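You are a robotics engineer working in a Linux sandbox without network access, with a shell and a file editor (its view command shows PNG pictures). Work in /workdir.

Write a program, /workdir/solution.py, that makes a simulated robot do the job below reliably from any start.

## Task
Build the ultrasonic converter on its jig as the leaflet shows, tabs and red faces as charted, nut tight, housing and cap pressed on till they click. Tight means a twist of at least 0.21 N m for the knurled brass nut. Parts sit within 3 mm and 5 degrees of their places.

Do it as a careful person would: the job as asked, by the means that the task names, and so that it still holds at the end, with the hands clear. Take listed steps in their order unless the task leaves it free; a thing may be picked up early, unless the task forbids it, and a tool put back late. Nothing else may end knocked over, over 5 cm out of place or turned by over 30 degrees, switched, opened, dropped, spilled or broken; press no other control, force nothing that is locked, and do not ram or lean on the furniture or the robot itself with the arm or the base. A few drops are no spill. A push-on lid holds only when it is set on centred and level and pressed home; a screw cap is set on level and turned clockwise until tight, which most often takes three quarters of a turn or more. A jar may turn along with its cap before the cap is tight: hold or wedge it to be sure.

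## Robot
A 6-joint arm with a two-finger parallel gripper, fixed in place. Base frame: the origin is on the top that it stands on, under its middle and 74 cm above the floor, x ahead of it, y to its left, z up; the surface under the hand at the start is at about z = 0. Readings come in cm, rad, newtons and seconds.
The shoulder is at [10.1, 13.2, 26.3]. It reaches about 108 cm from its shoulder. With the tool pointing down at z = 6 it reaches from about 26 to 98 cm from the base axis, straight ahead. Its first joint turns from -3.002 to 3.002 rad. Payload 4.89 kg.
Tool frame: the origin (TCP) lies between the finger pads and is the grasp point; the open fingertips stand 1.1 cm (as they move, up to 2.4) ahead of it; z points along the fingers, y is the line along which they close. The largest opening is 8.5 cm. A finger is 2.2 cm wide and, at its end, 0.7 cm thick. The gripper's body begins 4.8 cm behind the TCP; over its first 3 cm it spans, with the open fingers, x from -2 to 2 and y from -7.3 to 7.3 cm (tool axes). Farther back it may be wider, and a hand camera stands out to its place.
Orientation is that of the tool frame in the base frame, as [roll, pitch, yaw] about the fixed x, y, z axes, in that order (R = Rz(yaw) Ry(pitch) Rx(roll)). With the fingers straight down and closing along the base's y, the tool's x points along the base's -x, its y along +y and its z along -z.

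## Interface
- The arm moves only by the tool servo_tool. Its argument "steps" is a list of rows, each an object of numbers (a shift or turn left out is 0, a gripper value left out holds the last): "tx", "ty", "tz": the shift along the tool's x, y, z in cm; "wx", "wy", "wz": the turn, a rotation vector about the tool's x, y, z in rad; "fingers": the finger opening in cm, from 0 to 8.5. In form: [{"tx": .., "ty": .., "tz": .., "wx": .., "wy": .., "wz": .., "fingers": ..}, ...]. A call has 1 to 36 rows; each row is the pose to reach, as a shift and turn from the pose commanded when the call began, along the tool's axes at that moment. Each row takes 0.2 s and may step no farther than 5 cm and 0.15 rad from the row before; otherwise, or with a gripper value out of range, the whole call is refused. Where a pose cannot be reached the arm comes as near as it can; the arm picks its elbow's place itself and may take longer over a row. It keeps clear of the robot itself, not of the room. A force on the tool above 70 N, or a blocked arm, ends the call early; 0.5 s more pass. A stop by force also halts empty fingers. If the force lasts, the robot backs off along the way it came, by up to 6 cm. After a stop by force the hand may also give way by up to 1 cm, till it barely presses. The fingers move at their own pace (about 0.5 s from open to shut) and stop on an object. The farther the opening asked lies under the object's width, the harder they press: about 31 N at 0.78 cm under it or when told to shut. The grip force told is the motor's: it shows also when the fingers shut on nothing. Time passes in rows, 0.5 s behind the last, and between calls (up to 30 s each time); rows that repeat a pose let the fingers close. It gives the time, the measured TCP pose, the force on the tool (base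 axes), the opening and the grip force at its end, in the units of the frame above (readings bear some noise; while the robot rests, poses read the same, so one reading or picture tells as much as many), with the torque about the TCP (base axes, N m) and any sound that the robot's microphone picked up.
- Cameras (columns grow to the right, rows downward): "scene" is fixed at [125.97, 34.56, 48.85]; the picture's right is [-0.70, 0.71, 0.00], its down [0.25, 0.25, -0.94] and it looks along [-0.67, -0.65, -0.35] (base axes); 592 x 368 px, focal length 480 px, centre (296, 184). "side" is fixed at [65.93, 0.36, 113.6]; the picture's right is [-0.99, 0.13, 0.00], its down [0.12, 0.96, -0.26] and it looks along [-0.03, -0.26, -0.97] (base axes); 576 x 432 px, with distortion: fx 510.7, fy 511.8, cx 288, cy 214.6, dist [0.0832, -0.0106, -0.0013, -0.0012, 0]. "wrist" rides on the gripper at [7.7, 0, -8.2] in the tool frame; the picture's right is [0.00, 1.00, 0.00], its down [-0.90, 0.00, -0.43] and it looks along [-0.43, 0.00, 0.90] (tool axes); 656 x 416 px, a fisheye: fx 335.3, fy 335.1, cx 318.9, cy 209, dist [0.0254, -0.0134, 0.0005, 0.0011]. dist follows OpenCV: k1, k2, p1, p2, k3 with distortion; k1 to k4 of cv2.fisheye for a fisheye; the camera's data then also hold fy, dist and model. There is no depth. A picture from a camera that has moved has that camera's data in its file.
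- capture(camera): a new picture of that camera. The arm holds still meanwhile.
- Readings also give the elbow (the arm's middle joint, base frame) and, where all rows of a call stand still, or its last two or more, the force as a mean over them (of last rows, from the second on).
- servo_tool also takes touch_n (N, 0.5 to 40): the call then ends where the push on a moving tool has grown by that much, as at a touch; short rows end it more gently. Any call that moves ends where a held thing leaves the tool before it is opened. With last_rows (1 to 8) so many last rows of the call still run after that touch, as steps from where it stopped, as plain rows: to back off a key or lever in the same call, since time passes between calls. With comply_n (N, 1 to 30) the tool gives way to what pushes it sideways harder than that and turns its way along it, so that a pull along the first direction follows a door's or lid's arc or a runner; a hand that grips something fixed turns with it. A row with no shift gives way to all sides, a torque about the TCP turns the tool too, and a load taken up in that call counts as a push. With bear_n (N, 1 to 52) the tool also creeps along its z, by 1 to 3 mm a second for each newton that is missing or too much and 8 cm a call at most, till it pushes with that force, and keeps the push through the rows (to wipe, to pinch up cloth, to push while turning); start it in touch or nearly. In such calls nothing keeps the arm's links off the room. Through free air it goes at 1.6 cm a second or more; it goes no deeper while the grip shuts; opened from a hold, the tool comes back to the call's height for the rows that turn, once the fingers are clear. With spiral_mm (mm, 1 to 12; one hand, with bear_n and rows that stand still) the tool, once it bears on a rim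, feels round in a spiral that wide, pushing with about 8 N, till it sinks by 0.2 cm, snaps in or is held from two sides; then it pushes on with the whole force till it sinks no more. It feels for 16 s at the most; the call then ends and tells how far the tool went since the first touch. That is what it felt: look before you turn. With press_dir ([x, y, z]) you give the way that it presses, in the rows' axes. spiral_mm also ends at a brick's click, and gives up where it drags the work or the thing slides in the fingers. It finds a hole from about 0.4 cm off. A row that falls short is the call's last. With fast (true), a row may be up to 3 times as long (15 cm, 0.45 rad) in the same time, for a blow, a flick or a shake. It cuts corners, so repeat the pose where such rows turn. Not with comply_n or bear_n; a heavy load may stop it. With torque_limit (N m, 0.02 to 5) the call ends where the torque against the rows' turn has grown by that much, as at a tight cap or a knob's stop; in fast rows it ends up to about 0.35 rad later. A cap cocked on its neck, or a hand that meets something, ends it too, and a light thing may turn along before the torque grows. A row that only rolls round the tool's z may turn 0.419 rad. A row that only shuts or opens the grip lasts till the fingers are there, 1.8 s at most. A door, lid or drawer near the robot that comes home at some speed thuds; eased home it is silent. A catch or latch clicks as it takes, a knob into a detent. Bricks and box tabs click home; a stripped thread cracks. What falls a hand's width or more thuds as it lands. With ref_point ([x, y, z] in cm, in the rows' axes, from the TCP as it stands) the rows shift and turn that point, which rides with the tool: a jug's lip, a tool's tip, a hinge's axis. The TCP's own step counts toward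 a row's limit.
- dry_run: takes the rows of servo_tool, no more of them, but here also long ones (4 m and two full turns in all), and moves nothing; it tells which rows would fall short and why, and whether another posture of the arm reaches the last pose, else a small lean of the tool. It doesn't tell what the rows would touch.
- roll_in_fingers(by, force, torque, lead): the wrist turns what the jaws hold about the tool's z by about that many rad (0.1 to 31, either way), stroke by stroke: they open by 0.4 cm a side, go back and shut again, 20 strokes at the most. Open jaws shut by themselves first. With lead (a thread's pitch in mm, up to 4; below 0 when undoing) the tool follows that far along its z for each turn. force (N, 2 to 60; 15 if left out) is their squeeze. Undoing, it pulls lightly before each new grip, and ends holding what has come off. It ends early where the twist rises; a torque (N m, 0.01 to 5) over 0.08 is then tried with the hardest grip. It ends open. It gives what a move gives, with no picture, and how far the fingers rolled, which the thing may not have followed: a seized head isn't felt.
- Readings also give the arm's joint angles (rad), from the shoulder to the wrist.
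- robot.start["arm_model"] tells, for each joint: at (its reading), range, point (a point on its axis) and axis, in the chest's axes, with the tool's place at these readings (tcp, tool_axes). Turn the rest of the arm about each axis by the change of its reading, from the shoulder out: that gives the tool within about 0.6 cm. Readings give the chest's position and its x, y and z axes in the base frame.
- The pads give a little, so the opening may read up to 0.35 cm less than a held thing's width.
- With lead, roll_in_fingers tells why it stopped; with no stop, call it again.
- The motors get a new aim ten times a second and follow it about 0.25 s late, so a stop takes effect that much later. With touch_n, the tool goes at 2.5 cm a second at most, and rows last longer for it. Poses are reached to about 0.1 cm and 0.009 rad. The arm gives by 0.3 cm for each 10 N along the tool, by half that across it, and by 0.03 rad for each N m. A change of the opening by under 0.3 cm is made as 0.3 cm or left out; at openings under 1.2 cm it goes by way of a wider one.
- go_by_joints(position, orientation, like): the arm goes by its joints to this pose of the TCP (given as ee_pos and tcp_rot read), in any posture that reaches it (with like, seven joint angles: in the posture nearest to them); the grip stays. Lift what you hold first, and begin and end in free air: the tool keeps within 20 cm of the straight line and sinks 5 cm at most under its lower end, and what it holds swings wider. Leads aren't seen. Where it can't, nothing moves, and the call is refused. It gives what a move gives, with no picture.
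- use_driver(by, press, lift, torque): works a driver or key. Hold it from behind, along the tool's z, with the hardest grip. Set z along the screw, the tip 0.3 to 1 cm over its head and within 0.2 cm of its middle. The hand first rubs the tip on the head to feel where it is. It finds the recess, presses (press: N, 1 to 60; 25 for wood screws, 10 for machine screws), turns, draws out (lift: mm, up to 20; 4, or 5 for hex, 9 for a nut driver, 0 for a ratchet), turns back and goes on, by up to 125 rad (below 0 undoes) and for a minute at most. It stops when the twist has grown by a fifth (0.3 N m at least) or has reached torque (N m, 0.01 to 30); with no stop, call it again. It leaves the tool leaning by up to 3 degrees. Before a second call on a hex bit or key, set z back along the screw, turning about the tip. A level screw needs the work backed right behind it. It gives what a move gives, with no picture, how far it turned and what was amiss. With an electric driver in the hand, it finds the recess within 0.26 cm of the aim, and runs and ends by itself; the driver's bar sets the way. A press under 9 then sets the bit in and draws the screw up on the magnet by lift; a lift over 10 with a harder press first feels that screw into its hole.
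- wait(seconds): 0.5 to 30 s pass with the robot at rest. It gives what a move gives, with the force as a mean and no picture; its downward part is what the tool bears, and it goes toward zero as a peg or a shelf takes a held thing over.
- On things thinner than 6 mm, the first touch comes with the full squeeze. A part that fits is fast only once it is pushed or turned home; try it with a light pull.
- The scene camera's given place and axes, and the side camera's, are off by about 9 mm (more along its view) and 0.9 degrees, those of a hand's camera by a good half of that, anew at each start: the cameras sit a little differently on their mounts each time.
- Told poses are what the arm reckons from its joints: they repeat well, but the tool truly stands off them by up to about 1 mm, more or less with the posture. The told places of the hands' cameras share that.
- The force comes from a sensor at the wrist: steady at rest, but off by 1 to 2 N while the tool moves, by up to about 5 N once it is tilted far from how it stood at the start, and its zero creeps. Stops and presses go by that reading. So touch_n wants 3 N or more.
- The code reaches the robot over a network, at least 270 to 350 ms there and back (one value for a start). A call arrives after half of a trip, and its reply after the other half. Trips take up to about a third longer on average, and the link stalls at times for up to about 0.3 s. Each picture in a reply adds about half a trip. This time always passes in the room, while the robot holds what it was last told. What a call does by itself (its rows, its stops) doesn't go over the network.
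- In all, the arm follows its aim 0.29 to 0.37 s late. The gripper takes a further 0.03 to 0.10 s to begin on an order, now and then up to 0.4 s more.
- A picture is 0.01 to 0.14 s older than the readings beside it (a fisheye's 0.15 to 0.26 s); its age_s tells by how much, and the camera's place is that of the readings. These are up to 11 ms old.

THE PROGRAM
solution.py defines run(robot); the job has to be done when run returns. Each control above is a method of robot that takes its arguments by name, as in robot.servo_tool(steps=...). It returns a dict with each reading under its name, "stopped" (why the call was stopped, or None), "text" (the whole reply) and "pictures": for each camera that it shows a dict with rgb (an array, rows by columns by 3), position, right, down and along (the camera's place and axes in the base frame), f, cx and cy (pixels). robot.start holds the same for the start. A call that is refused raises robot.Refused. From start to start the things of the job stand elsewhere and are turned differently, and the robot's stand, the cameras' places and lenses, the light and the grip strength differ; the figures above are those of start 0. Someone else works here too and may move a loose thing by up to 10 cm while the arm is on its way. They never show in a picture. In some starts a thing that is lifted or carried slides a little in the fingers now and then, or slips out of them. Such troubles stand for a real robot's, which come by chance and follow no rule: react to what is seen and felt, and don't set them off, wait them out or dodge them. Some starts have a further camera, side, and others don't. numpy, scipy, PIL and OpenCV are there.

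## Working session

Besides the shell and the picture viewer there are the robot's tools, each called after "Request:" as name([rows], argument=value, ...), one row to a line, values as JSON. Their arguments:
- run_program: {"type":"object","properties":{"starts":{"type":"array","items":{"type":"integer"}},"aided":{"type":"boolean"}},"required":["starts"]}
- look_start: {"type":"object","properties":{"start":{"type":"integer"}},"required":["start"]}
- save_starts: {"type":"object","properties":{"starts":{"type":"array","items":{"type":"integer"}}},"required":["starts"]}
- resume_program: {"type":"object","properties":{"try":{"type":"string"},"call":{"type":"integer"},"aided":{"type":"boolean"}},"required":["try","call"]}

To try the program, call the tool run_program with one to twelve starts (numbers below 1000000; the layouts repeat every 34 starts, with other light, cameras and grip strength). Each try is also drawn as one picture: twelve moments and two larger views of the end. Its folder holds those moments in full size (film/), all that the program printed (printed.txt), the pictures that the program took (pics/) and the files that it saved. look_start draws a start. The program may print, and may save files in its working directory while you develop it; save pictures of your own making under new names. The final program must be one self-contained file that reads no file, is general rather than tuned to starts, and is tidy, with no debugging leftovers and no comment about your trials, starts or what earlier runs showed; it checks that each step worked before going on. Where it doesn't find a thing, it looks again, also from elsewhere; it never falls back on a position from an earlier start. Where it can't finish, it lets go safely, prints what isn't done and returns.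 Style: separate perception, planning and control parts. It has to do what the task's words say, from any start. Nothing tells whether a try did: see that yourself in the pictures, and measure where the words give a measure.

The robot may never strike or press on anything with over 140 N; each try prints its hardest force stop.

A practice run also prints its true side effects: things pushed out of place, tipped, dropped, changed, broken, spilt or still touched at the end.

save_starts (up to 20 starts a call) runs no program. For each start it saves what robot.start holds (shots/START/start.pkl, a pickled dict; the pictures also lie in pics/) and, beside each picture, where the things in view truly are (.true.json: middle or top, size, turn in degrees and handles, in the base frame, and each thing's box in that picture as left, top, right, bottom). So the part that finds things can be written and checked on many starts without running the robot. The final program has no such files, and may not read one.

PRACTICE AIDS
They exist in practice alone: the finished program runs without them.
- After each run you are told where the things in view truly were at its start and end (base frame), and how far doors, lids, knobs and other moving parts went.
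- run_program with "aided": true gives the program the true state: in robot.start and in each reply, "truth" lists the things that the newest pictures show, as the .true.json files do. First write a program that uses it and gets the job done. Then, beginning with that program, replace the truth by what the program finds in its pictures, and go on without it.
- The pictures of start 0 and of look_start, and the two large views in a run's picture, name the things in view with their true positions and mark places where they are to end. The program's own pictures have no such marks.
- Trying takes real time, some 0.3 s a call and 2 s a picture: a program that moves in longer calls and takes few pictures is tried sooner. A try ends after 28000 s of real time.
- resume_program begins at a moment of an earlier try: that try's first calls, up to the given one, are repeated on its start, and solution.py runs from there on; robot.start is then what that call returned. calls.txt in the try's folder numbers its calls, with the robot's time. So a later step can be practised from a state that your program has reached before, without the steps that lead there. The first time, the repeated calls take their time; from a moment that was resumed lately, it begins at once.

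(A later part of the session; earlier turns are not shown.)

Request:
run_program(starts=[216,217,218,219,220,221,222,223,224,225,226,227])

```text
start 216: the program ran to its end; ended at 955 s after 351 calls; force stops 0; side effects: none; picture: runs/030_start216/film.png
truly, at the start (base frame, cm): white insulating sleeve middle [64.9, -19.0, 3.5], turned 168.0 degrees; copper electrode middle [36.4, -31.6, 2.6], turned -16.0 degrees; piezo ring middle [77.9, -15.7, 2.3], turned 168.0 degrees; copper electrode middle [35.5, -37.6, 2.6], turned -172.0 degrees; piezo ring middle [76.6, -21.5, 2.3], turned 168.0 degrees; copper electrode middle [26.8, -30.9, 2.6], turned 11.0 degrees; piezo ring middle [70.8, -20.3, 2.3], turned 168.0 degrees; copper electrode middle [25.9, -36.8, 2.6], turned 168.0 degrees; piezo ring middle [72.0, -14.4, 2.3], turned 168.0 degrees; steel back mass middle [94.4, -36.3, 1.1], turned -23.0 degrees; thick washer middle [66.1, -13.2, 2.1], turned 168.0 degrees; knurled brass nut middle [80.0, -32.0, 0.6], turned 91.0 degrees; black converter housing middle [25.3, -20.0, 2.9], turned -101.0 degrees; red dust cap middle [12.8, -28.8, 0.8], turned -128.0 degrees
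truly, at the end (base frame, cm): white insulating sleeve middle [51.0, -27.5, 7.5], turned -165.0 degrees; copper electrode middle [50.7, -27.5, 8.8], turned -180.0 degrees; piezo ring middle [50.9, -27.5, 7.9], turned -132.0 degrees; copper electrode middle [51.2, -27.5, 6.6], turned 1.0 degrees; piezo ring middle [51.0, -27.5, 8.7], turned -162.0 degrees; copper electrode middle [51.3, -27.5, 8.1], turned -2.0 degrees; piezo ring middle [51.0, -27.5, 6.4], turned -131.0 degrees; copper electrode middle [50.8, -27.5, 7.3], turned -179.0 degrees; piezo ring middle [51.0, -27.5, 7.2], turned -159.0 degrees; steel back mass middle [51.0, -27.5, 10.1], turned 156.0 degrees; thick washer middle [51.0, -27.5, 11.3], turned -159.0 degrees; knurled brass nut middle [51.0, -27.5, 12.0], turned 93.0 degrees; black converter housing middle [51.0, -27.5, 10.0], turned -165.0 degrees; red dust cap middle [51.0, -27.5, 14.8], turned -112.0 degrees; electrode board middle [31.2, -34.2, 1.2], turned 176.0 degrees; ring board middle [71.4, -17.4, 1.2], turned 168.0 degrees
The converter is built.

start 217: the program ran to its end; ended at 1459 s after 543 calls; force stops 0; side effects: none; picture: runs/030_start217/film.png
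truly, at the start (base frame, cm): white insulating sleeve middle [30.9, -29.7, 3.5], turned -95.0 degrees; copper electrode middle [27.1, -60.9, 2.6], turned 73.0 degrees; piezo ring middle [26.0, -17.2, 2.3], turned -95.0 degrees; copper electrode middle [33.1, -61.9, 2.6], turned -83.0 degrees; piezo ring middle [32.0, -17.7, 2.3], turned -95.0 degrees; copper electrode middle [26.2, -70.4, 2.6], turned 100.0 degrees; piezo ring middle [31.5, -23.7, 2.3], turned -95.0 degrees; copper electrode middle [32.2, -71.4, 2.6], turned -103.0 degrees; piezo ring middle [25.5, -23.2, 2.3], turned -95.0 degrees; steel back mass middle [8.3, -43.4, 1.1], turned 10.0 degrees; thick washer middle [25.0, -29.1, 2.1], turned -95.0 degrees; knurled brass nut middle [17.4, -45.1, 0.6], turned 110.0 degrees; black converter housing middle [11.2, -55.8, 2.9], turned 114.0 degrees; red dust cap middle [42.1, -67.5, 0.8], turned 141.0 degrees; ring board middle [28.5, -23.4, 1.2], turned -95.0 degrees
truly, at the end (base frame, cm): white insulating sleeve middle [27.5, -44.0, 7.5], turned -90.0 degrees; copper electrode middle [27.5, -44.3, 8.8], turned -91.0 degrees; piezo ring middle [27.5, -44.0, 6.4], turned -141.0 degrees; copper electrode middle [27.5, -44.2, 7.3], turned -90.0 degrees; piezo ring middle [27.4, -44.0, 8.7], turned -120.0 degrees; copper electrode middle [27.5, -43.8, 8.1], turned 90.0 degrees; piezo ring middle [27.5, -44.0, 7.9], turned -124.0 degrees; copper electrode middle [27.5, -43.7, 6.6], turned 90.0 degrees; piezo ring middle [27.5, -44.0, 7.2], turned -141.0 degrees; steel back mass middle [27.5, -44.0, 10.1], turned -67.0 degrees; thick washer middle [27.5, -44.0, 11.3], turned -113.0 degrees; knurled brass nut middle [27.5, -44.0, 12.0], turned 81.0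 degrees; black converter housing middle [27.5, -44.0, 10.0], turned -75.0 degrees; red dust cap middle [27.5, -44.0, 14.8], turned 113.0 degrees; ring board middle [28.5, -23.4, 1.2], turned -95.0 degrees; electrode board middle [29.6, -66.2, 1.2], turned -95.0 degrees
electrode 1: it has turned in the fingers
electrode 3: it has turned in the fingers
electrode 3: it does not go on the bolt
electrode 3: it has turned in the fingers
electrode 3: it slipped out of the fingers
electrode 4: it slipped out of the fingers
housing: it slipped out of the fingers
The converter is built.

start 218: the program ran to its end; ended at 1099 s after 431 calls; force stops 0; side effects: none; picture: runs/030_start218/film.png
truly, at the start (base frame, cm): white insulating sleeve middle [31.8, -32.5, 3.5], turned -90.0 degrees; copper electrode middle [29.8, -64.7, 2.6], turned 78.0 degrees; piezo ring middle [25.8, -20.5, 2.3], turned -90.0 degrees; copper electrode middle [35.8, -65.2, 2.6], turned -78.0 degrees; piezo ring middle [31.8, -20.5, 2.3], turned -90.0 degrees; copper electrode middle [29.7, -74.3, 2.6], turned 105.0 degrees; piezo ring middle [31.8, -26.5, 2.3], turned -90.0 degrees; copper electrode middle [35.7, -74.8, 2.6], turned -98.0 degrees; piezo ring middle [25.8, -26.5, 2.3], turned -90.0 degrees; steel back mass middle [42.8, -30.7, 1.1], turned 12.0 degrees; thick washer middle [25.8, -32.5, 2.1], turned -90.0 degrees; knurled brass nut middle [12.5, -33.7, 0.6], turned -175.0 degrees; black converter housing middle [12.6, -70.4, 2.9], turned 115.0 degrees; red dust cap middle [38.9, -57.4, 0.8], turned 53.0 degrees
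truly, at the end (base frame, cm): white insulating sleeve middle [27.5, -49.0, 7.5], turned -90.0 degrees; copper electrode middle [27.6, -49.2, 7.3], turned -89.0 degrees; piezo ring middle [27.5, -49.0, 6.4], turned -134.0 degrees; copper electrode middle [27.5, -49.2, 8.8], turned -88.0 degrees; piezo ring middle [27.4, -49.0, 8.7], turned -119.0 degrees; copper electrode middle [27.5, -48.8, 8.1], turned 90.0 degrees; piezo ring middle [27.5, -48.9, 7.9], turned -118.0 degrees; copper electrode middle [27.5, -48.8, 6.6], turned 90.0 degrees; piezo ring middle [27.5, -49.0, 7.2], turned -45.0 degrees; steel back mass middle [27.5, -49.0, 10.1], turned -18.0 degrees; thick washer middle [27.5, -49.0, 11.3], turned -114.0 degrees; knurled brass nut middle [27.5, -49.0, 12.0], turned 169.0 degrees; black converter housing middle [27.5, -49.0, 10.0], turned 98.0 degrees; red dust cap middle [27.5, -49.0, 14.8], turned 23.0 degrees; ring board middle [28.8, -26.5, 1.2], turned -90.0 degrees; electrode board middle [32.7, -69.7, 1.2], turned -90.0 degrees
sleeve: it does not go on the bolt
sleeve: it does not go on the bolt
electrode 1: it does not go on the bolt
electrode 4: it slipped out of the fingers
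The converter is built.

start 219: the program ran to its end; ended at 971 s after 341 calls; force stops 0; side effects: none; picture: runs/030_start219/film.png
truly, at the start (base frame, cm): white insulating sleeve middle [70.1, -27.1, 3.5], turned 163.0 degrees; copper electrode middle [32.4, -17.4, 2.6], turned -4.0 degrees; piezo ring middle [83.3, -24.8, 2.3], turned 163.0 degrees; copper electrode middle [32.8, -23.4, 2.6], turned -160.0 degrees; piezo ring middle [81.6, -30.6, 2.3], turned 163.0 degrees; copper electrode middle [22.9, -18.7, 2.6], turned 23.0 degrees; piezo ring middle [75.8, -28.8, 2.3], turned 163.0 degrees; copper electrode middle [23.3, -24.7, 2.6], turned -180.0 degrees; piezo ring middle [77.6, -23.1, 2.3], turned 163.0 degrees; steel back mass middle [92.6, -19.4, 1.1], turned 84.0 degrees; thick washer middle [71.8, -21.3, 2.1], turned 163.0 degrees; knurled brass nut middle [50.6, -15.5, 0.6], turned -30.0 degrees; black converter housing middle [38.4, -42.0, 2.9], turned -12.0 degrees; red dust cap middle [8.2, -26.9, 0.8], turned 83.0 degrees; stack chart middle [29.1, -59.2, 13.3], turned 175.0 degrees
truly, at the end (base frame, cm): white insulating sleeve middle [51.0, -27.5, 7.5], turned -168.0 degrees; copper electrode middle [50.8, -27.6, 7.3], turned -179.0 degrees; piezo ring middle [50.9, -27.5, 6.4], turned -137.0 degrees; copper electrode middle [51.2, -27.5, 8.1], turned 2.0 degrees; piezo ring middle [50.9, -27.5, 8.7], turned -154.0 degrees; copper electrode middle [50.8, -27.5, 8.8], turned 178.0 degrees; piezo ring middle [50.9, -27.5, 7.9], turned -156.0 degrees; copper electrode middle [51.2, -27.6, 6.6], turned -1.0 degrees; piezo ring middle [51.0, -27.6, 7.2], turned -137.0 degrees; steel back mass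 middle [51.0, -27.6, 10.1], turned 98.0 degrees; thick washer middle [51.0, -27.5, 11.3], turned -168.0 degrees; knurled brass nut middle [51.0, -27.5, 12.0], turned -25.0 degrees; black converter housing middle [51.0, -27.5, 10.0], turned 3.0 degrees; red dust cap middle [51.0, -27.5, 14.8], turned 113.0 degrees; electrode board middle [27.8, -21.0, 1.2], turned -172.0 degrees; ring board middle [76.7, -26.0, 1.2], turned 163.0 degrees
The converter is built.

start 220: the program ran to its end; ended at 915 s after 323 calls; force stops 0; side effects: none; picture: runs/030_start220/film.png
truly, at the start (base frame, cm): white insulating sleeve middle [26.1, 21.2, 3.5], turned -26.0 degrees; copper electrode middle [58.7, 16.8, 2.6], turned 161.0 degrees; piezo ring middle [12.7, 21.0, 2.3], turned -26.0 degrees; copper electrode middle [59.9, 22.7, 2.6], turned 5.0 degrees; piezo ring middle [15.3, 26.4, 2.3], turned -26.0 degrees; copper electrode middle [68.2, 15.6, 2.6], turned -172.0 degrees; piezo ring middle [20.7, 23.8, 2.3], turned -26.0 degrees; copper electrode middle [69.4, 21.5, 2.6], turned -15.0 degrees; piezo ring middle [18.1, 18.4, 2.3], turned -26.0 degrees; steel back mass middle [7.0, 36.2, 1.1], turned 106.0 degrees; thick washer middle [23.5, 15.8, 2.1], turned -26.0 degrees; knurled brass nut middle [18.5, 37.6, 0.6], turned -164.0 degrees; black converter housing middle [62.8, 35.0, 2.9], turned -165.0 degrees; red dust cap middle [52.3, 40.3, 0.8], turned 97.0 degrees; stack chart middle [68.2, 57.7, 13.3], turned 3.0 degrees; electrode board middle [64.1, 19.1, 1.2], turned -7.0 degrees
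truly, at the end (base frame, cm): copper electrode middle [44.2, 27.5, 7.3], turned 1.0 degrees; piezo ring middle [44.0, 27.5, 6.4], turned -104.0 degrees; copper electrode middle [44.2, 27.5, 8.8], turned 1.0 degrees; piezo ring middle [43.9, 27.5, 7.2], turned -130.0 degrees; copper electrode middle [43.7, 27.5, 6.6], turned 180.0 degrees; piezo ring middle [44.0, 27.5, 7.9], turned -85.0 degrees; copper electrode middle [43.8, 27.5, 8.1], turned -180.0 degrees; piezo ring middle [44.0, 27.5, 8.7], turned -68.0 degrees; steel back mass middle [44.1, 27.5, 10.1], turned 45.0 degrees; knurled brass nut middle [44.0, 27.5, 12.0], turned 133.0 degrees; black converter housing middle [44.0, 27.5, 10.0], turned -160.0 degrees; red dust cap middle [44.0, 27.5, 14.8], turned 68.0 degrees; electrode board middle [64.1, 19.1, 1.2], turned -7.0 degrees; ring board middle [19.4, 21.1, 1.2], turned -26.0 degrees
The converter is built.

start 221: the program ran to its end; ended at 648 s after 259 calls; force stops 0; side effects: none; picture: runs/030_start221/film.png
truly, at the start (base frame, cm): white insulating sleeve middle [30.6, -25.1, 3.5], turned -80.0 degrees; copper electrode middle [30.0, -64.5, 2.6], turned 58.0 degrees; piezo ring middle [22.6, -14.3, 2.3], turned -80.0 degrees; copper electrode middle [35.5, -67.0, 2.6], turned -98.0 degrees; piezo ring middle [28.5, -13.3, 2.3], turned -80.0 degrees; copper electrode middle [26.6, -73.4, 2.6], turned 85.0 degrees; piezo ring middle [29.5, -19.2, 2.3], turned -80.0 degrees; copper electrode middle [32.1, -76.0, 2.6], turned -118.0 degrees; piezo ring middle [23.6, -20.2, 2.3], turned -80.0 degrees; steel back mass middle [39.2, -1.6, 1.1], turned 28.0 degrees; thick washer middle [24.7, -26.1, 2.1],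 turned -80.0 degrees; knurled brass nut middle [16.2, -5.5, 0.6], turned -58.0 degrees; black converter housing middle [15.3, -52.8, 2.9], turned -100.0 degrees; red dust cap middle [37.9, -43.7, 0.8], turned -146.0 degrees; leaflet middle [57.5, -18.4, 13.3], turned -97.0 degrees
truly, at the end (base frame, cm): white insulating sleeve middle [27.5, -44.0, 7.5], turned -95.0 degrees; copper electrode middle [27.5, -44.2, 7.3], turned -90.0 degrees; piezo ring middle [27.5, -44.0, 6.4], turned -122.0 degrees; copper electrode middle [27.5, -44.2, 8.8], turned -87.0 degrees; piezo ring middle [27.5, -44.0, 8.7], turned -112.0 degrees; copper electrode middle [27.5, -43.8, 8.1], turned 89.0 degrees; piezo ring middle [27.5, -44.0, 7.9], turned -113.0 degrees; copper electrode middle [27.5, -43.8, 6.6], turned 93.0 degrees; piezo ring middle [27.5, -44.0, 7.2], turned -141.0 degrees; steel back mass middle [27.5, -44.0, 10.1], turned -32.0 degrees; thick washer middle [27.6, -44.0, 11.3], turned -95.0 degrees; knurled brass nut middle [11.5, -11.6, 0.6], turned -63.0 degrees; black converter housing middle [15.3, -52.8, 2.9], turned -100.0 degrees; red dust cap middle [37.9, -43.7, 0.8], turned -146.0 degrees; leaflet middle [57.5, -18.4, 13.3], turned -97.0 degrees; ring board middle [26.6, -19.7, 1.2], turned -80.0 degrees
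Stopped at the nut: it was not found. Not done: nut, housing, cap.

start 222: the program ran to its end; ended at 932 s after 330 calls; force stops 0; side effects: none; picture: runs/030_start222/film.png
truly, at the start (base frame, cm): white insulating sleeve middle [66.4, -29.6, 3.5], turned 172.0 degrees; copper electrode middle [34.7, -14.2, 2.6], turned 1.0 degrees; piezo ring middle [79.2, -25.4, 2.3], turned 172.0 degrees; copper electrode middle [35.5, -20.1, 2.6], turned -155.0 degrees; piezo ring middle [78.3, -31.3, 2.3], turned 172.0 degrees; copper electrode middle [25.3, -16.1, 2.6], turned 28.0 degrees; piezo ring middle [72.4, -30.5, 2.3], turned 172.0 degrees; copper electrode middle [26.1, -22.1, 2.6], turned -175.0 degrees; piezo ring middle [73.2, -24.5, 2.3], turned 172.0 degrees; steel back mass middle [88.4, -33.7, 1.1], turned -104.0 degrees; thick washer middle [67.3, -23.7, 2.1], turned 172.0 degrees; knurled brass nut middle [66.9, -39.2, 0.6], turned -124.0 degrees; black converter housing middle [12.1, -32.6, 2.9], turned -38.0 degrees; red dust cap middle [17.2, -14.4, 0.8], turned 86.0 degrees; electrode board middle [30.4, -18.1, 1.2], turned -167.0 degrees
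truly, at the end (base frame, cm): white insulating sleeve middle [51.0, -27.5, 7.5], turned -149.0 degrees; copper electrode middle [51.2, -27.5, 8.1], turned 0.0 degrees; piezo ring middle [50.9, -27.5, 6.4], turned -128.0 degrees; copper electrode middle [50.8, -27.5, 8.8], turned -179.0 degrees; piezo ring middle [50.9, -27.4, 7.2], turned -158.0 degrees; copper electrode middle [50.8, -27.5, 7.3], turned 178.0 degrees; piezo ring middle [50.9, -27.5, 7.9], turned -143.0 degrees; copper electrode middle [51.2, -27.5, 6.6], turned 0.0 degrees; piezo ring middle [50.9, -27.4, 8.7], turned -158.0 degrees; steel back mass middle [51.0, -27.5, 10.1], turned -75.0 degrees; thick washer middle [50.9, -27.5, 11.3], turned -159.0 degrees; knurled brass nut middle [51.0, -27.5, 12.0], turned -94.0 degrees; black converter housing middle [51.0, -27.5, 10.0], turned 8.0 degrees; red dust cap middle [51.0, -27.5, 14.8], turned 113.0 degrees; electrode board middle [30.4, -18.1, 1.2], turned -167.0 degrees; ring board middle [72.8, -27.5, 1.2], turned 172.0 degrees
The converter is built.

start 223: the program ran to its end; ended at 949 s after 338 calls; force stops 0; side effects: none; picture: runs/030_start223/film.png
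truly, at the start (base frame, cm): white insulating sleeve middle [27.0, -37.4, 3.5], turned -94.0 degrees; copper electrode middle [16.0, -68.2, 2.6], turned 61.0 degrees; piezo ring middle [21.7, -25.1, 2.3], turned -94.0 degrees; copper electrode middle [21.6, -70.3, 2.6], turned -95.0 degrees; piezo ring middle [27.7, -25.5, 2.3], turned -94.0 degrees; copper electrode middle [13.1, -77.3, 2.6], turned 88.0 degrees; piezo ring middle [27.3, -31.4, 2.3], turned -94.0 degrees; copper electrode middle [18.8, -79.5, 2.6], turned -115.0 degrees; piezo ring middle [21.4, -31.1, 2.3], turned -94.0 degrees; steel back mass middle [38.2, -12.7, 1.1], turned -161.0 degrees; thick washer middle [21.0, -37.1, 2.1], turned -94.0 degrees; knurled brass nut middle [41.3, -30.2, 0.6], turned 153.0 degrees; black converter housing middle [36.9, -78.7, 2.9], turned 134.0 degrees; red dust cap middle [34.2, -66.6, 0.8], turned 68.0 degrees; electrode board middle [17.4, -73.8, 1.2], turned -107.0 degrees
truly, at the end (base frame, cm): white insulating sleeve middle [27.5, -54.0, 7.5], turned -107.0 degrees; copper electrode middle [27.6, -54.3, 7.3], turned -89.0 degrees; piezo ring middle [27.5, -54.0, 6.4], turned 41.0 degrees; copper electrode middle [27.5, -54.2, 8.8], turned -91.0 degrees; piezo ring middle [27.5, -54.0, 7.2], turned -113.0 degrees; copper electrode middle [27.5, -53.7, 6.6], turned 87.0 degrees; piezo ring middle [27.5, -54.0, 7.9], turned -139.0 degrees; copper electrode middle [27.6, -53.7, 8.1], turned 91.0 degrees; piezo ring middle [27.5, -54.0, 8.7], turned -94.0 degrees; steel back mass middle [27.5, -54.0, 10.1], turned 155.0 degrees; thick washer middle [27.6, -54.0, 11.3], turned -95.0 degrees; knurled brass nut middle [27.5, -54.0, 12.0], turned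 106.0 degrees; black converter housing middle [27.5, -54.0, 10.0], turned -147.0 degrees; red dust cap middle [27.5, -54.0, 14.8], turned 78.0 degrees; ring board middle [24.4, -31.3, 1.2], turned -94.0 degrees; electrode board middle [17.4, -73.8, 1.2], turned -107.0 degrees
The converter is built.

start 224: the program ran to its end; ended at 946 s after 344 calls; force stops 0; side effects: none; picture: runs/030_start224/film.png
truly, at the start (base frame, cm): white insulating sleeve middle [37.7, -27.2, 3.5], turned -106.0 degrees; copper electrode middle [24.8, -58.2, 2.6], turned 48.0 degrees; piezo ring middle [35.3, -14.0, 2.3], turned -106.0 degrees; copper electrode middle [29.8, -61.6, 2.6], turned -108.0 degrees; piezo ring middle [41.1, -15.7, 2.3], turned -106.0 degrees; copper electrode middle [20.0, -66.5, 2.6], turned 75.0 degrees; piezo ring middle [39.4, -21.4, 2.3], turned -106.0 degrees; copper electrode middle [25.0, -69.9, 2.6], turned -128.0 degrees; piezo ring middle [33.6, -19.7, 2.3], turned -106.0 degrees; steel back mass middle [38.9, 1.5, 1.1], turned 86.0 degrees; thick washer middle [32.0, -25.5, 2.1], turned -106.0 degrees; knurled brass nut middle [25.6, -1.8, 0.6], turned 156.0 degrees; black converter housing middle [33.9, -82.3, 2.9], turned 8.0 degrees; red dust cap middle [15.2, -81.6, 0.8], turned -179.0 degrees; leaflet middle [60.4, -15.0, 13.3], turned -91.0 degrees; ring board middle [36.5, -20.6, 1.2], turned -106.0 degrees
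truly, at the end (base frame, cm): white insulating sleeve middle [27.5, -38.9, 7.5], turned -151.0 degrees; copper electrode middle [27.5, -39.2, 7.3], turned -87.0 degrees; piezo ring middle [27.5, -38.9, 6.4], turned -137.0 degrees; copper electrode middle [27.5, -38.6, 8.1], turned 89.0 degrees; piezo ring middle [27.6, -38.9, 7.2], turned -137.0 degrees; copper electrode middle [27.5, -38.7, 6.6], turned 94.0 degrees; piezo ring middle [27.5, -38.9, 7.9], turned -154.0 degrees; copper electrode middle [27.5, -39.2, 8.8], turned -88.0 degrees; piezo ring middle [27.5, -38.9, 8.7], turned -137.0 degrees; steel back mass middle [27.5, -38.9, 10.1], turned 21.0 degrees; thick washer middle [27.5, -39.0, 11.3], turned -138.0 degrees; knurled brass nut middle [27.5, -39.0, 12.0], turned 85.0 degrees; black converter housing middle [27.5, -39.0, 10.0], turned -91.0 degrees; red dust cap middle [27.5, -39.0, 14.8], turned -179.0 degrees; ring board middle [36.5, -20.6, 1.2], turned -106.0 degrees; electrode board middle [24.9, -64.0, 1.2], turned -120.0 degrees
The converter is built.

start 225: the program ran to its end; ended at 1173 s after 422 calls; force stops 0; side effects: none; picture: runs/030_start225/film.png
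truly, at the start (base frame, cm): white insulating sleeve middle [22.1, -29.8, 3.5], turned -90.0 degrees; copper electrode middle [33.6, -67.1, 2.6], turned 73.0 degrees; piezo ring middle [16.1, -17.8, 2.3], turned -90.0 degrees; copper electrode middle [39.5, -68.1, 2.6], turned -83.0 degrees; piezo ring middle [22.1, -17.8, 2.3], turned -90.0 degrees; copper electrode middle [32.7, -76.7, 2.6], turned 100.0 degrees; piezo ring middle [22.1, -23.8, 2.3], turned -90.0 degrees; copper electrode middle [38.6, -77.7, 2.6], turned -103.0 degrees; piezo ring middle [16.1, -23.8, 2.3], turned -90.0 degrees; steel back mass middle [33.1, -22.6, 1.1], turned -1.0 degrees; thick washer middle [16.1, -29.8, 2.1], turned -90.0 degrees; knurled brass nut middle [17.3, -40.3, 0.6], turned -140.0 degrees; black converter housing middle [10.7, -76.8, 2.9], turned 38.0 degrees; red dust cap middle [9.6, -52.4, 0.8], turned 76.0 degrees; ring board middle [19.1, -23.8, 1.2], turned -90.0 degrees
truly, at the end (base frame, cm): white insulating sleeve middle [27.5, -49.0, 7.5], turned -90.0 degrees; copper electrode middle [27.5, -49.1, 8.8], turned -89.0 degrees; piezo ring middle [27.4, -48.9, 7.9], turned 141.0 degrees; copper electrode middle [27.4, -49.2, 7.3], turned -91.0 degrees; piezo ring middle [27.5, -49.0, 8.7], turned -108.0 degrees; copper electrode middle [27.5, -48.7, 8.1], turned 90.0 degrees; piezo ring middle [27.4, -49.0, 6.4], turned 51.0 degrees; copper electrode middle [27.5, -48.7, 6.6], turned 94.0 degrees; piezo ring middle [27.5, -48.9, 7.2], turned -113.0 degrees; steel back mass middle [27.5, -49.0, 10.1], turned -31.0 degrees; thick washer middle [27.5, -49.0, 11.3], turned -70.0 degrees; knurled brass nut middle [27.5, -49.0, 12.0], turned -162.0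 degrees; black converter housing middle [27.5, -49.0, 10.0], turned -139.0 degrees; red dust cap middle [27.5, -49.0, 14.8], turned 22.0 degrees; ring board middle [19.1, -23.8, 1.2], turned -90.0 degrees; electrode board middle [36.1, -72.4, 1.2], turned -95.0 degrees
electrode 4: it slipped out of the fingers
electrode 4: it slipped out of the fingers
The converter is built.

start 226: the program ran to its end; ended at 987 s after 333 calls; force stops 0; side effects: none; picture: runs/030_start226/film.png
truly, at the start (base frame, cm): white insulating sleeve middle [72.0, 25.5, 3.5], turned -147.0 degrees; copper electrode middle [40.0, 12.8, 2.6], turned 23.0 degrees; piezo ring middle [78.8, 37.0, 2.3], turned -147.0 degrees; copper electrode middle [43.0, 7.6, 2.6], turned -133.0 degrees; piezo ring middle [82.1, 32.0, 2.3], turned -147.0 degrees; copper electrode middle [32.0, 7.5, 2.6], turned 50.0 degrees; piezo ring middle [77.0, 28.7, 2.3], turned -147.0 degrees; copper electrode middle [35.1, 2.2, 2.6], turned -153.0 degrees; piezo ring middle [73.8, 33.8, 2.3], turned -147.0 degrees; steel back mass middle [70.2, 14.5, 1.1], turned -135.0 degrees; thick washer middle [68.7, 30.5, 2.1], turned -147.0 degrees; knurled brass nut middle [94.8, 41.2, 0.6], turned -60.0 degrees; black converter housing middle [35.0, -19.6, 2.9], turned -105.0 degrees; red dust cap middle [43.3, -8.2, 0.8], turned -147.0 degrees
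truly, at the end (base frame, cm): white insulating sleeve middle [55.5, 16.6, 7.5], turned -110.0 degrees; copper electrode middle [55.4, 16.4, 8.8], turned -134.0 degrees; piezo ring middle [55.5, 16.7, 6.4], turned -86.0 degrees; copper electrode middle [55.7, 16.8, 8.1], turned 46.0 degrees; piezo ring middle [55.4, 16.6, 7.2], turned -113.0 degrees; copper electrode middle [55.3, 16.4, 7.3], turned -133.0 degrees; piezo ring middle [55.4, 16.6, 7.9], turned -80.0 degrees; copper electrode middle [55.7, 16.7, 6.6], turned 46.0 degrees; piezo ring middle [55.5, 16.6, 8.7], turned -113.0 degrees; steel back mass middle [55.5, 16.6, 10.1], turned -106.0 degrees; thick washer middle [55.5, 16.6, 11.3], turned -116.0 degrees; knurled brass nut middle [55.5, 16.6, 12.0], turned 84.0 degrees; black converter housing middle [55.5, 16.6, 10.0], turned 44.0 degrees; red dust cap middle [55.5, 16.6, 14.8], turned -68.0 degrees; electrode board middle [37.5, 7.5, 1.2], turned -145.0 degrees; ring board middle [75.4, 31.3, 1.2], turned -147.0 degrees
The converter is built.

start 227: the program ran to its end; ended at 948 s after 316 calls; force stops 0; side effects: none; picture: runs/030_start227/film.png
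truly, at the start (base frame, cm): white insulating sleeve middle [18.1, -41.0, 3.5], turned -121.0 degrees; copper electrode middle [27.1, -71.7, 2.6], turned 72.0 degrees; piezo ring middle [19.1, -27.6, 2.3], turned -121.0 degrees; copper electrode middle [33.0, -72.8, 2.6], turned -84.0 degrees; piezo ring middle [24.3, -30.7, 2.3], turned -121.0 degrees; copper electrode middle [25.9, -81.2, 2.6], turned 99.0 degrees; piezo ring middle [21.2, -35.9, 2.3], turned -121.0 degrees; copper electrode middle [31.9, -82.4, 2.6], turned -104.0 degrees; piezo ring middle [16.1, -32.8, 2.3], turned -121.0 degrees; steel back mass middle [36.7, -24.1, 1.1], turned 159.0 degrees; thick washer middle [13.0, -38.0, 2.1], turned -121.0 degrees; knurled brass nut middle [43.0, -52.0, 0.6], turned 157.0 degrees; black converter housing middle [32.9, -95.4, 2.9], turned 105.0 degrees; red dust cap middle [6.6, -78.3, 0.8], turned 47.0 degrees; ring board middle [18.6, -34.3, 1.2], turned -121.0 degrees
truly, at the end (base frame, cm): white insulating sleeve middle [27.5, -54.0, 7.5], turned -119.0 degrees; copper electrode middle [27.5, -54.2, 7.3], turned -89.0 degrees; piezo ring middle [27.5, -54.1, 6.4], turned -136.0 degrees; copper electrode middle [27.5, -54.3, 8.8], turned -89.0 degrees; piezo ring middle [27.5, -54.0, 8.7], turned -137.0 degrees; copper electrode middle [27.5, -53.8, 8.1], turned 89.0 degrees; piezo ring middle [27.5, -53.9, 7.9], turned -120.0 degrees; copper electrode middle [27.5, -53.7, 6.6], turned 89.0 degrees; piezo ring middle [27.5, -54.0, 7.2], turned -46.0 degrees; steel back mass middle [27.5, -54.0, 10.1], turned 128.0 degrees; thick washer middle [27.5, -53.9, 11.3], turned -113.0 degrees; knurled brass nut middle [27.5, -54.0, 12.0], turned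 101.0 degrees; black converter housing middle [27.5, -54.0, 10.0], turned -85.0 degrees; red dust cap middle [27.5, -54.0, 14.8], turned 68.0 degrees; ring board middle [18.6, -34.3, 1.2], turned -121.0 degrees; leaflet middle [56.6, -37.2, 13.3], turned -88.0 degrees
The converter is built.
```

```bash
cd /workdir/dev; export OMP_NUM_THREADS=1; cat lib.py; cat calls.py; python calls.py 030_start221 '^nut' | cut -c1-200 | head -70
```

```text
from sol import *
import pickle,time,glob,os,sys
np.set_printoptions(precision=2,suppress=True,linewidth=200)
KINDS={'white insulating sleeve':SLEEVE,'copper electrode':ELECTRODE,'piezo ring':RING,'steel back mass':MASS,'thick washer':WASHER,'knurled brass nut':NUT,'black converter housing':HOUSING,'red dust cap':CAP}
def load(d): return pickle.load(open((d if d[0]=='/' else '/workdir/runs/'+d)+'/log.pkl','rb'))
def views(L,tag=None,mount=None):
    out=[]; s=L[0][2]
    for i,(n,k,d,t) in enumerate(L):
        if 'ee_pos' in d: s=d
        if n=='capture' and 'wrist' in d['pictures'] and (tag is None or t.startswith(tag)):
            v=View(d['pictures']['wrist'],mount,Pose(np.array(s['ee_pos']),Rotation.from_euler('xyz',s['tcp_rot']).as_matrix()),s['grip_width'])
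            v.truth=d.get('truth',[]); v.tag=t; v.index=i; v.raw=d['pictures']['wrist']['rgb']; out.append(v)
    return out
def canvas(v,sc=1): return cv2.resize(np.clip(v.image,0,255).astype(np.uint8),None,fx=sc,fy=sc,interpolation=cv2.INTER_CUBIC)
def dots(im,v,P,sc=1,col=(255,255,0),r=10):
    for u in v.project(P): cv2.circle(im,tuple(np.round(((np.clip(u,-99,999)+.5)*sc-.5)*16).astype(int)),r,col,-1,cv2.LINE_AA,4)
    return im
def draw(im,v,outline,pose,sc=1,col=(255,255,0)):
    P=pose.out(outline(pose.into(v.pose.p))[:,:3]); return dots(im,v,P[v.shows(P)],sc,col)
def crop(im,v,p,half,sc=1):
    u=(v.project(np.array(p,float))*sc).astype(int); h=int(half*sc); im=np.pad(im,((h,h),(h,h),(0,0))); u=np.clip(u,0,[im.shape[1]-2*h,im.shape[0]-2*h]); return np.ascontiguousarray(im[u[1]:u[1]+2*h,u[0]:u[0]+2*h])
def text(im,s): cv2.putText(im,s,(3,12),0,.42,(255,255,0)); return im
def sheet(ims,cols,out='/workdir/v/a.png'):
    h=max(i.shape[0] for i in ims); w=max(i.shape[1] for i in ims)
    ims=[np.pad(i,((0,h-i.shape[0]),(0,w-i.shape[1]),(0,0))) for i in ims]
    while len(ims)%cols: ims.append(ims[0]*0)
    cv2.imwrite(out,np.vstack([np.hstack(ims[i:i+cols]) for i in range(0,len(ims),cols)])[...,::-1])

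def cached(s):
    fn='/workdir/dev/cache/%s.pkl'%s
    name='013_start%d'%s if isinstance(s,int) else s
    L=load(name); V=views(L)
    if not os.path.exists(fn):
        os.makedirs('/workdir/dev/cache',exist_ok=True)
        f=calibrate([v for v in V if v.tag=='jig'][-5:]); pickle.dump((f.pose.p,f.pose.R,f.mount),open(fn,'wb'))
    p,R,m=pickle.load(open(fn,'rb'))
    for v in V: v.remount(m)
    T={}
    for v in V:
        for x in v.truth: T[(x['name'],tuple(x['centre']))]=x
    return Pose(p,R),V,list(T.values())
STARTS=[0,1,3,4,5,6,7,8,9,10,11]
M0=np.array([0.02,-0.21,0.44,-0.011,0.006,-0.002])
def old(run):
    out=[]
    for r in pickle.load(open('/workdir/runs/%s_start0/log.pkl'%run,'rb')):
        if 'wrist' not in r['pictures']: continue
        s=r['state']; v=View(r['pictures']['wrist'],M0,Pose(np.array(s['ee_pos']),Rotation.from_euler('xyz',s['tcp_rot']).as_matrix()),s['grip_width']); v.tag=r['tag']; v.truth=r.get('truth',[]); out.append(v)
    return out
def true_thing(x):
    K=KINDS[x['name']]; c=np.array(x['centre'],float); yaw=np.radians(x['yaw'])
    if K is HOUSING and x['tilt']==90:
        a=heading(yaw); return Thing(K,Pose(np.r_[(c-0.65*a)[:2],2.85],np.stack([-UP,np.cross(a,-UP),a],1)))
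    if K is ELECTRODE: c=c-0.25*heading(yaw)
    c[2]=x['foot_top_z'][0]+K.height/2
    return Thing(K,Pose(c,turn(yaw*UP)@turn([np.radians(x['tilt']),0,0])))

import sol as _sol
ALLK={k.name:k for k in KINDS.values()}
def thaw(x):
    if isinstance(x,tuple) and len(x)==2 and x[0]=='Kind': return ALLK[x[1]]
    if isinstance(x,tuple) and len(x)==2 and isinstance(x[1],dict):
        C=getattr(_sol,x[0]); return C(**{k:thaw(x[1].get(k)) for k in C.__dataclass_fields__})
    if isinstance(x,list): return [thaw(y) for y in x]
    return x
def rviews(L,pat=''):
    import re
    out=[]
    for v in views(L):
        if re.search(pat,v.tag):
            st={k:thaw(x) for k,x in L[v.index][2].get('state',{}).items()}
            v.st=st; v.bench=st.get('bench'); v.grasp=st.get('grasp')
            if st.get('mount') is not None: v.remount(st['mount'])
            out.append(v)
    return out
def last(s): return os.path.basename(sorted(glob.glob('/workdir/runs/*_start%d'%s))[-1])
from lib import *
import re
L=load(sys.argv[1] if '_' in sys.argv[1] else last(int(sys.argv[1]))); pat=sys.argv[2] if len(sys.argv)>2 else ''
lo,hi=(map(int,sys.argv[3].split('-')) if len(sys.argv)>3 else (0,9999))
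for i,(n,k,d,t) in enumerate(L):
    if re.search(pat,t) and lo<=i<=hi:
        st=[s for s in LEAFLET if t.startswith(s.name+':')]
        t=re.sub(r'/straight|/look$|fetch/|look_at/|_','',t.split(':')[1])[-28:]
        if n=='capture':
            T=[x for x in d.get('truth',[]) if st and KINDS.get(x['name']) is st[0].kind]; T.sort(key=lambda x:np.linalg.norm(np.array(x['centre'])-P))
            print(i,t,'PIC',*[(x['centre'],int(x['yaw']),x['tilt']) for x in T[:2] if np.linalg.norm(np.array(x['centre'])-P)<30]); continue
        P=np.array(d['ee_pos']); R=Rotation.from_euler('xyz',d['tcp_rot']).as_matrix()
        print(i,t,P,'t%d'%np.degrees(np.arccos(-R[2,2])),'Fz',d['contact_force'][2],'w',d['grip_width'],int(d['grip_force']),(d.get('stopped') or '')[8:50],d.get('heard') or '')
        continue
    if 'ee_pos' in d: P=np.array(d['ee_pos'])
232 bring/travel [22.8  -5.68  6.97] t50 Fz -2.6 w 4.28 0  
233 bring/isthere PIC
234 bring/take/reachin [19.46 -5.54  4.1 ] t49 Fz -2.5 w 4.28 0  
235 bring/take/reachin [17.51 -5.63  2.44] t50 Fz -2.7 w 4.28 0  
236 bring/take/grip/fingers [17.51 -5.63  2.44] t50 Fz -2.9 w 2.29 0  
237 bring/take/fingers [17.51 -5.63  2.44] t50 Fz -2.4 w 4.28 0  
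238 bring/take [22.85 -5.58  6.95] t50 Fz -2.9 w 4.28 0  
239 bring/stock/search/travel [23.4  -8.28 23.24] t17 Fz -1.7 w 8.48 0  
240 bring/stock/search/look PIC
241 bring/stock/search/travel [29.32 -3.79 16.76] t48 Fz -2.5 w 8.48 0  
242 bring/stock/search/look PIC
243 bring/stock/search/travel [ 20.35 -13.61  23.07] t17 Fz -1.4 w 8.48 0  
244 bring/stock/search/look PIC
245 bring/stock/search/travel [  7.9  -22.43  24.16] t0 Fz -0.8 w 8.48 0  
246 bring/stock/search/look PIC
247 bring/stock/search/travel [24.06 -8.57 19.87] t34 Fz -2.0 w 8.48 0  
248 bring/stock/search/look PIC
249 bring/stock/search/travel [ 29.95 -20.5   24.22] t0 Fz -0.8 w 8.48 0  
250 bring/stock/search/look PIC
251 bring/stock/search/travel [ 1.4  23.05 19.54] t34 Fz -0.8 w 8.48 0  
252 bring/stock/search/look PIC
253 bring/stock/search/travel [  6.46 -24.49  23.05] t17 Fz -1.4 w 8.48 0  
254 bring/stock/search/look PIC
255 bring/stock/search/travel [ 13.97 -22.39  24.17] t0 Fz -0.9 w 8.48 0  
256 bring/stock/search/look PIC
257 bring/stock/search/travel [ 40.04 -30.11  24.11] t0 Fz -1.1 w 8.48 0  
258 bring/stock/search/look PIC
```

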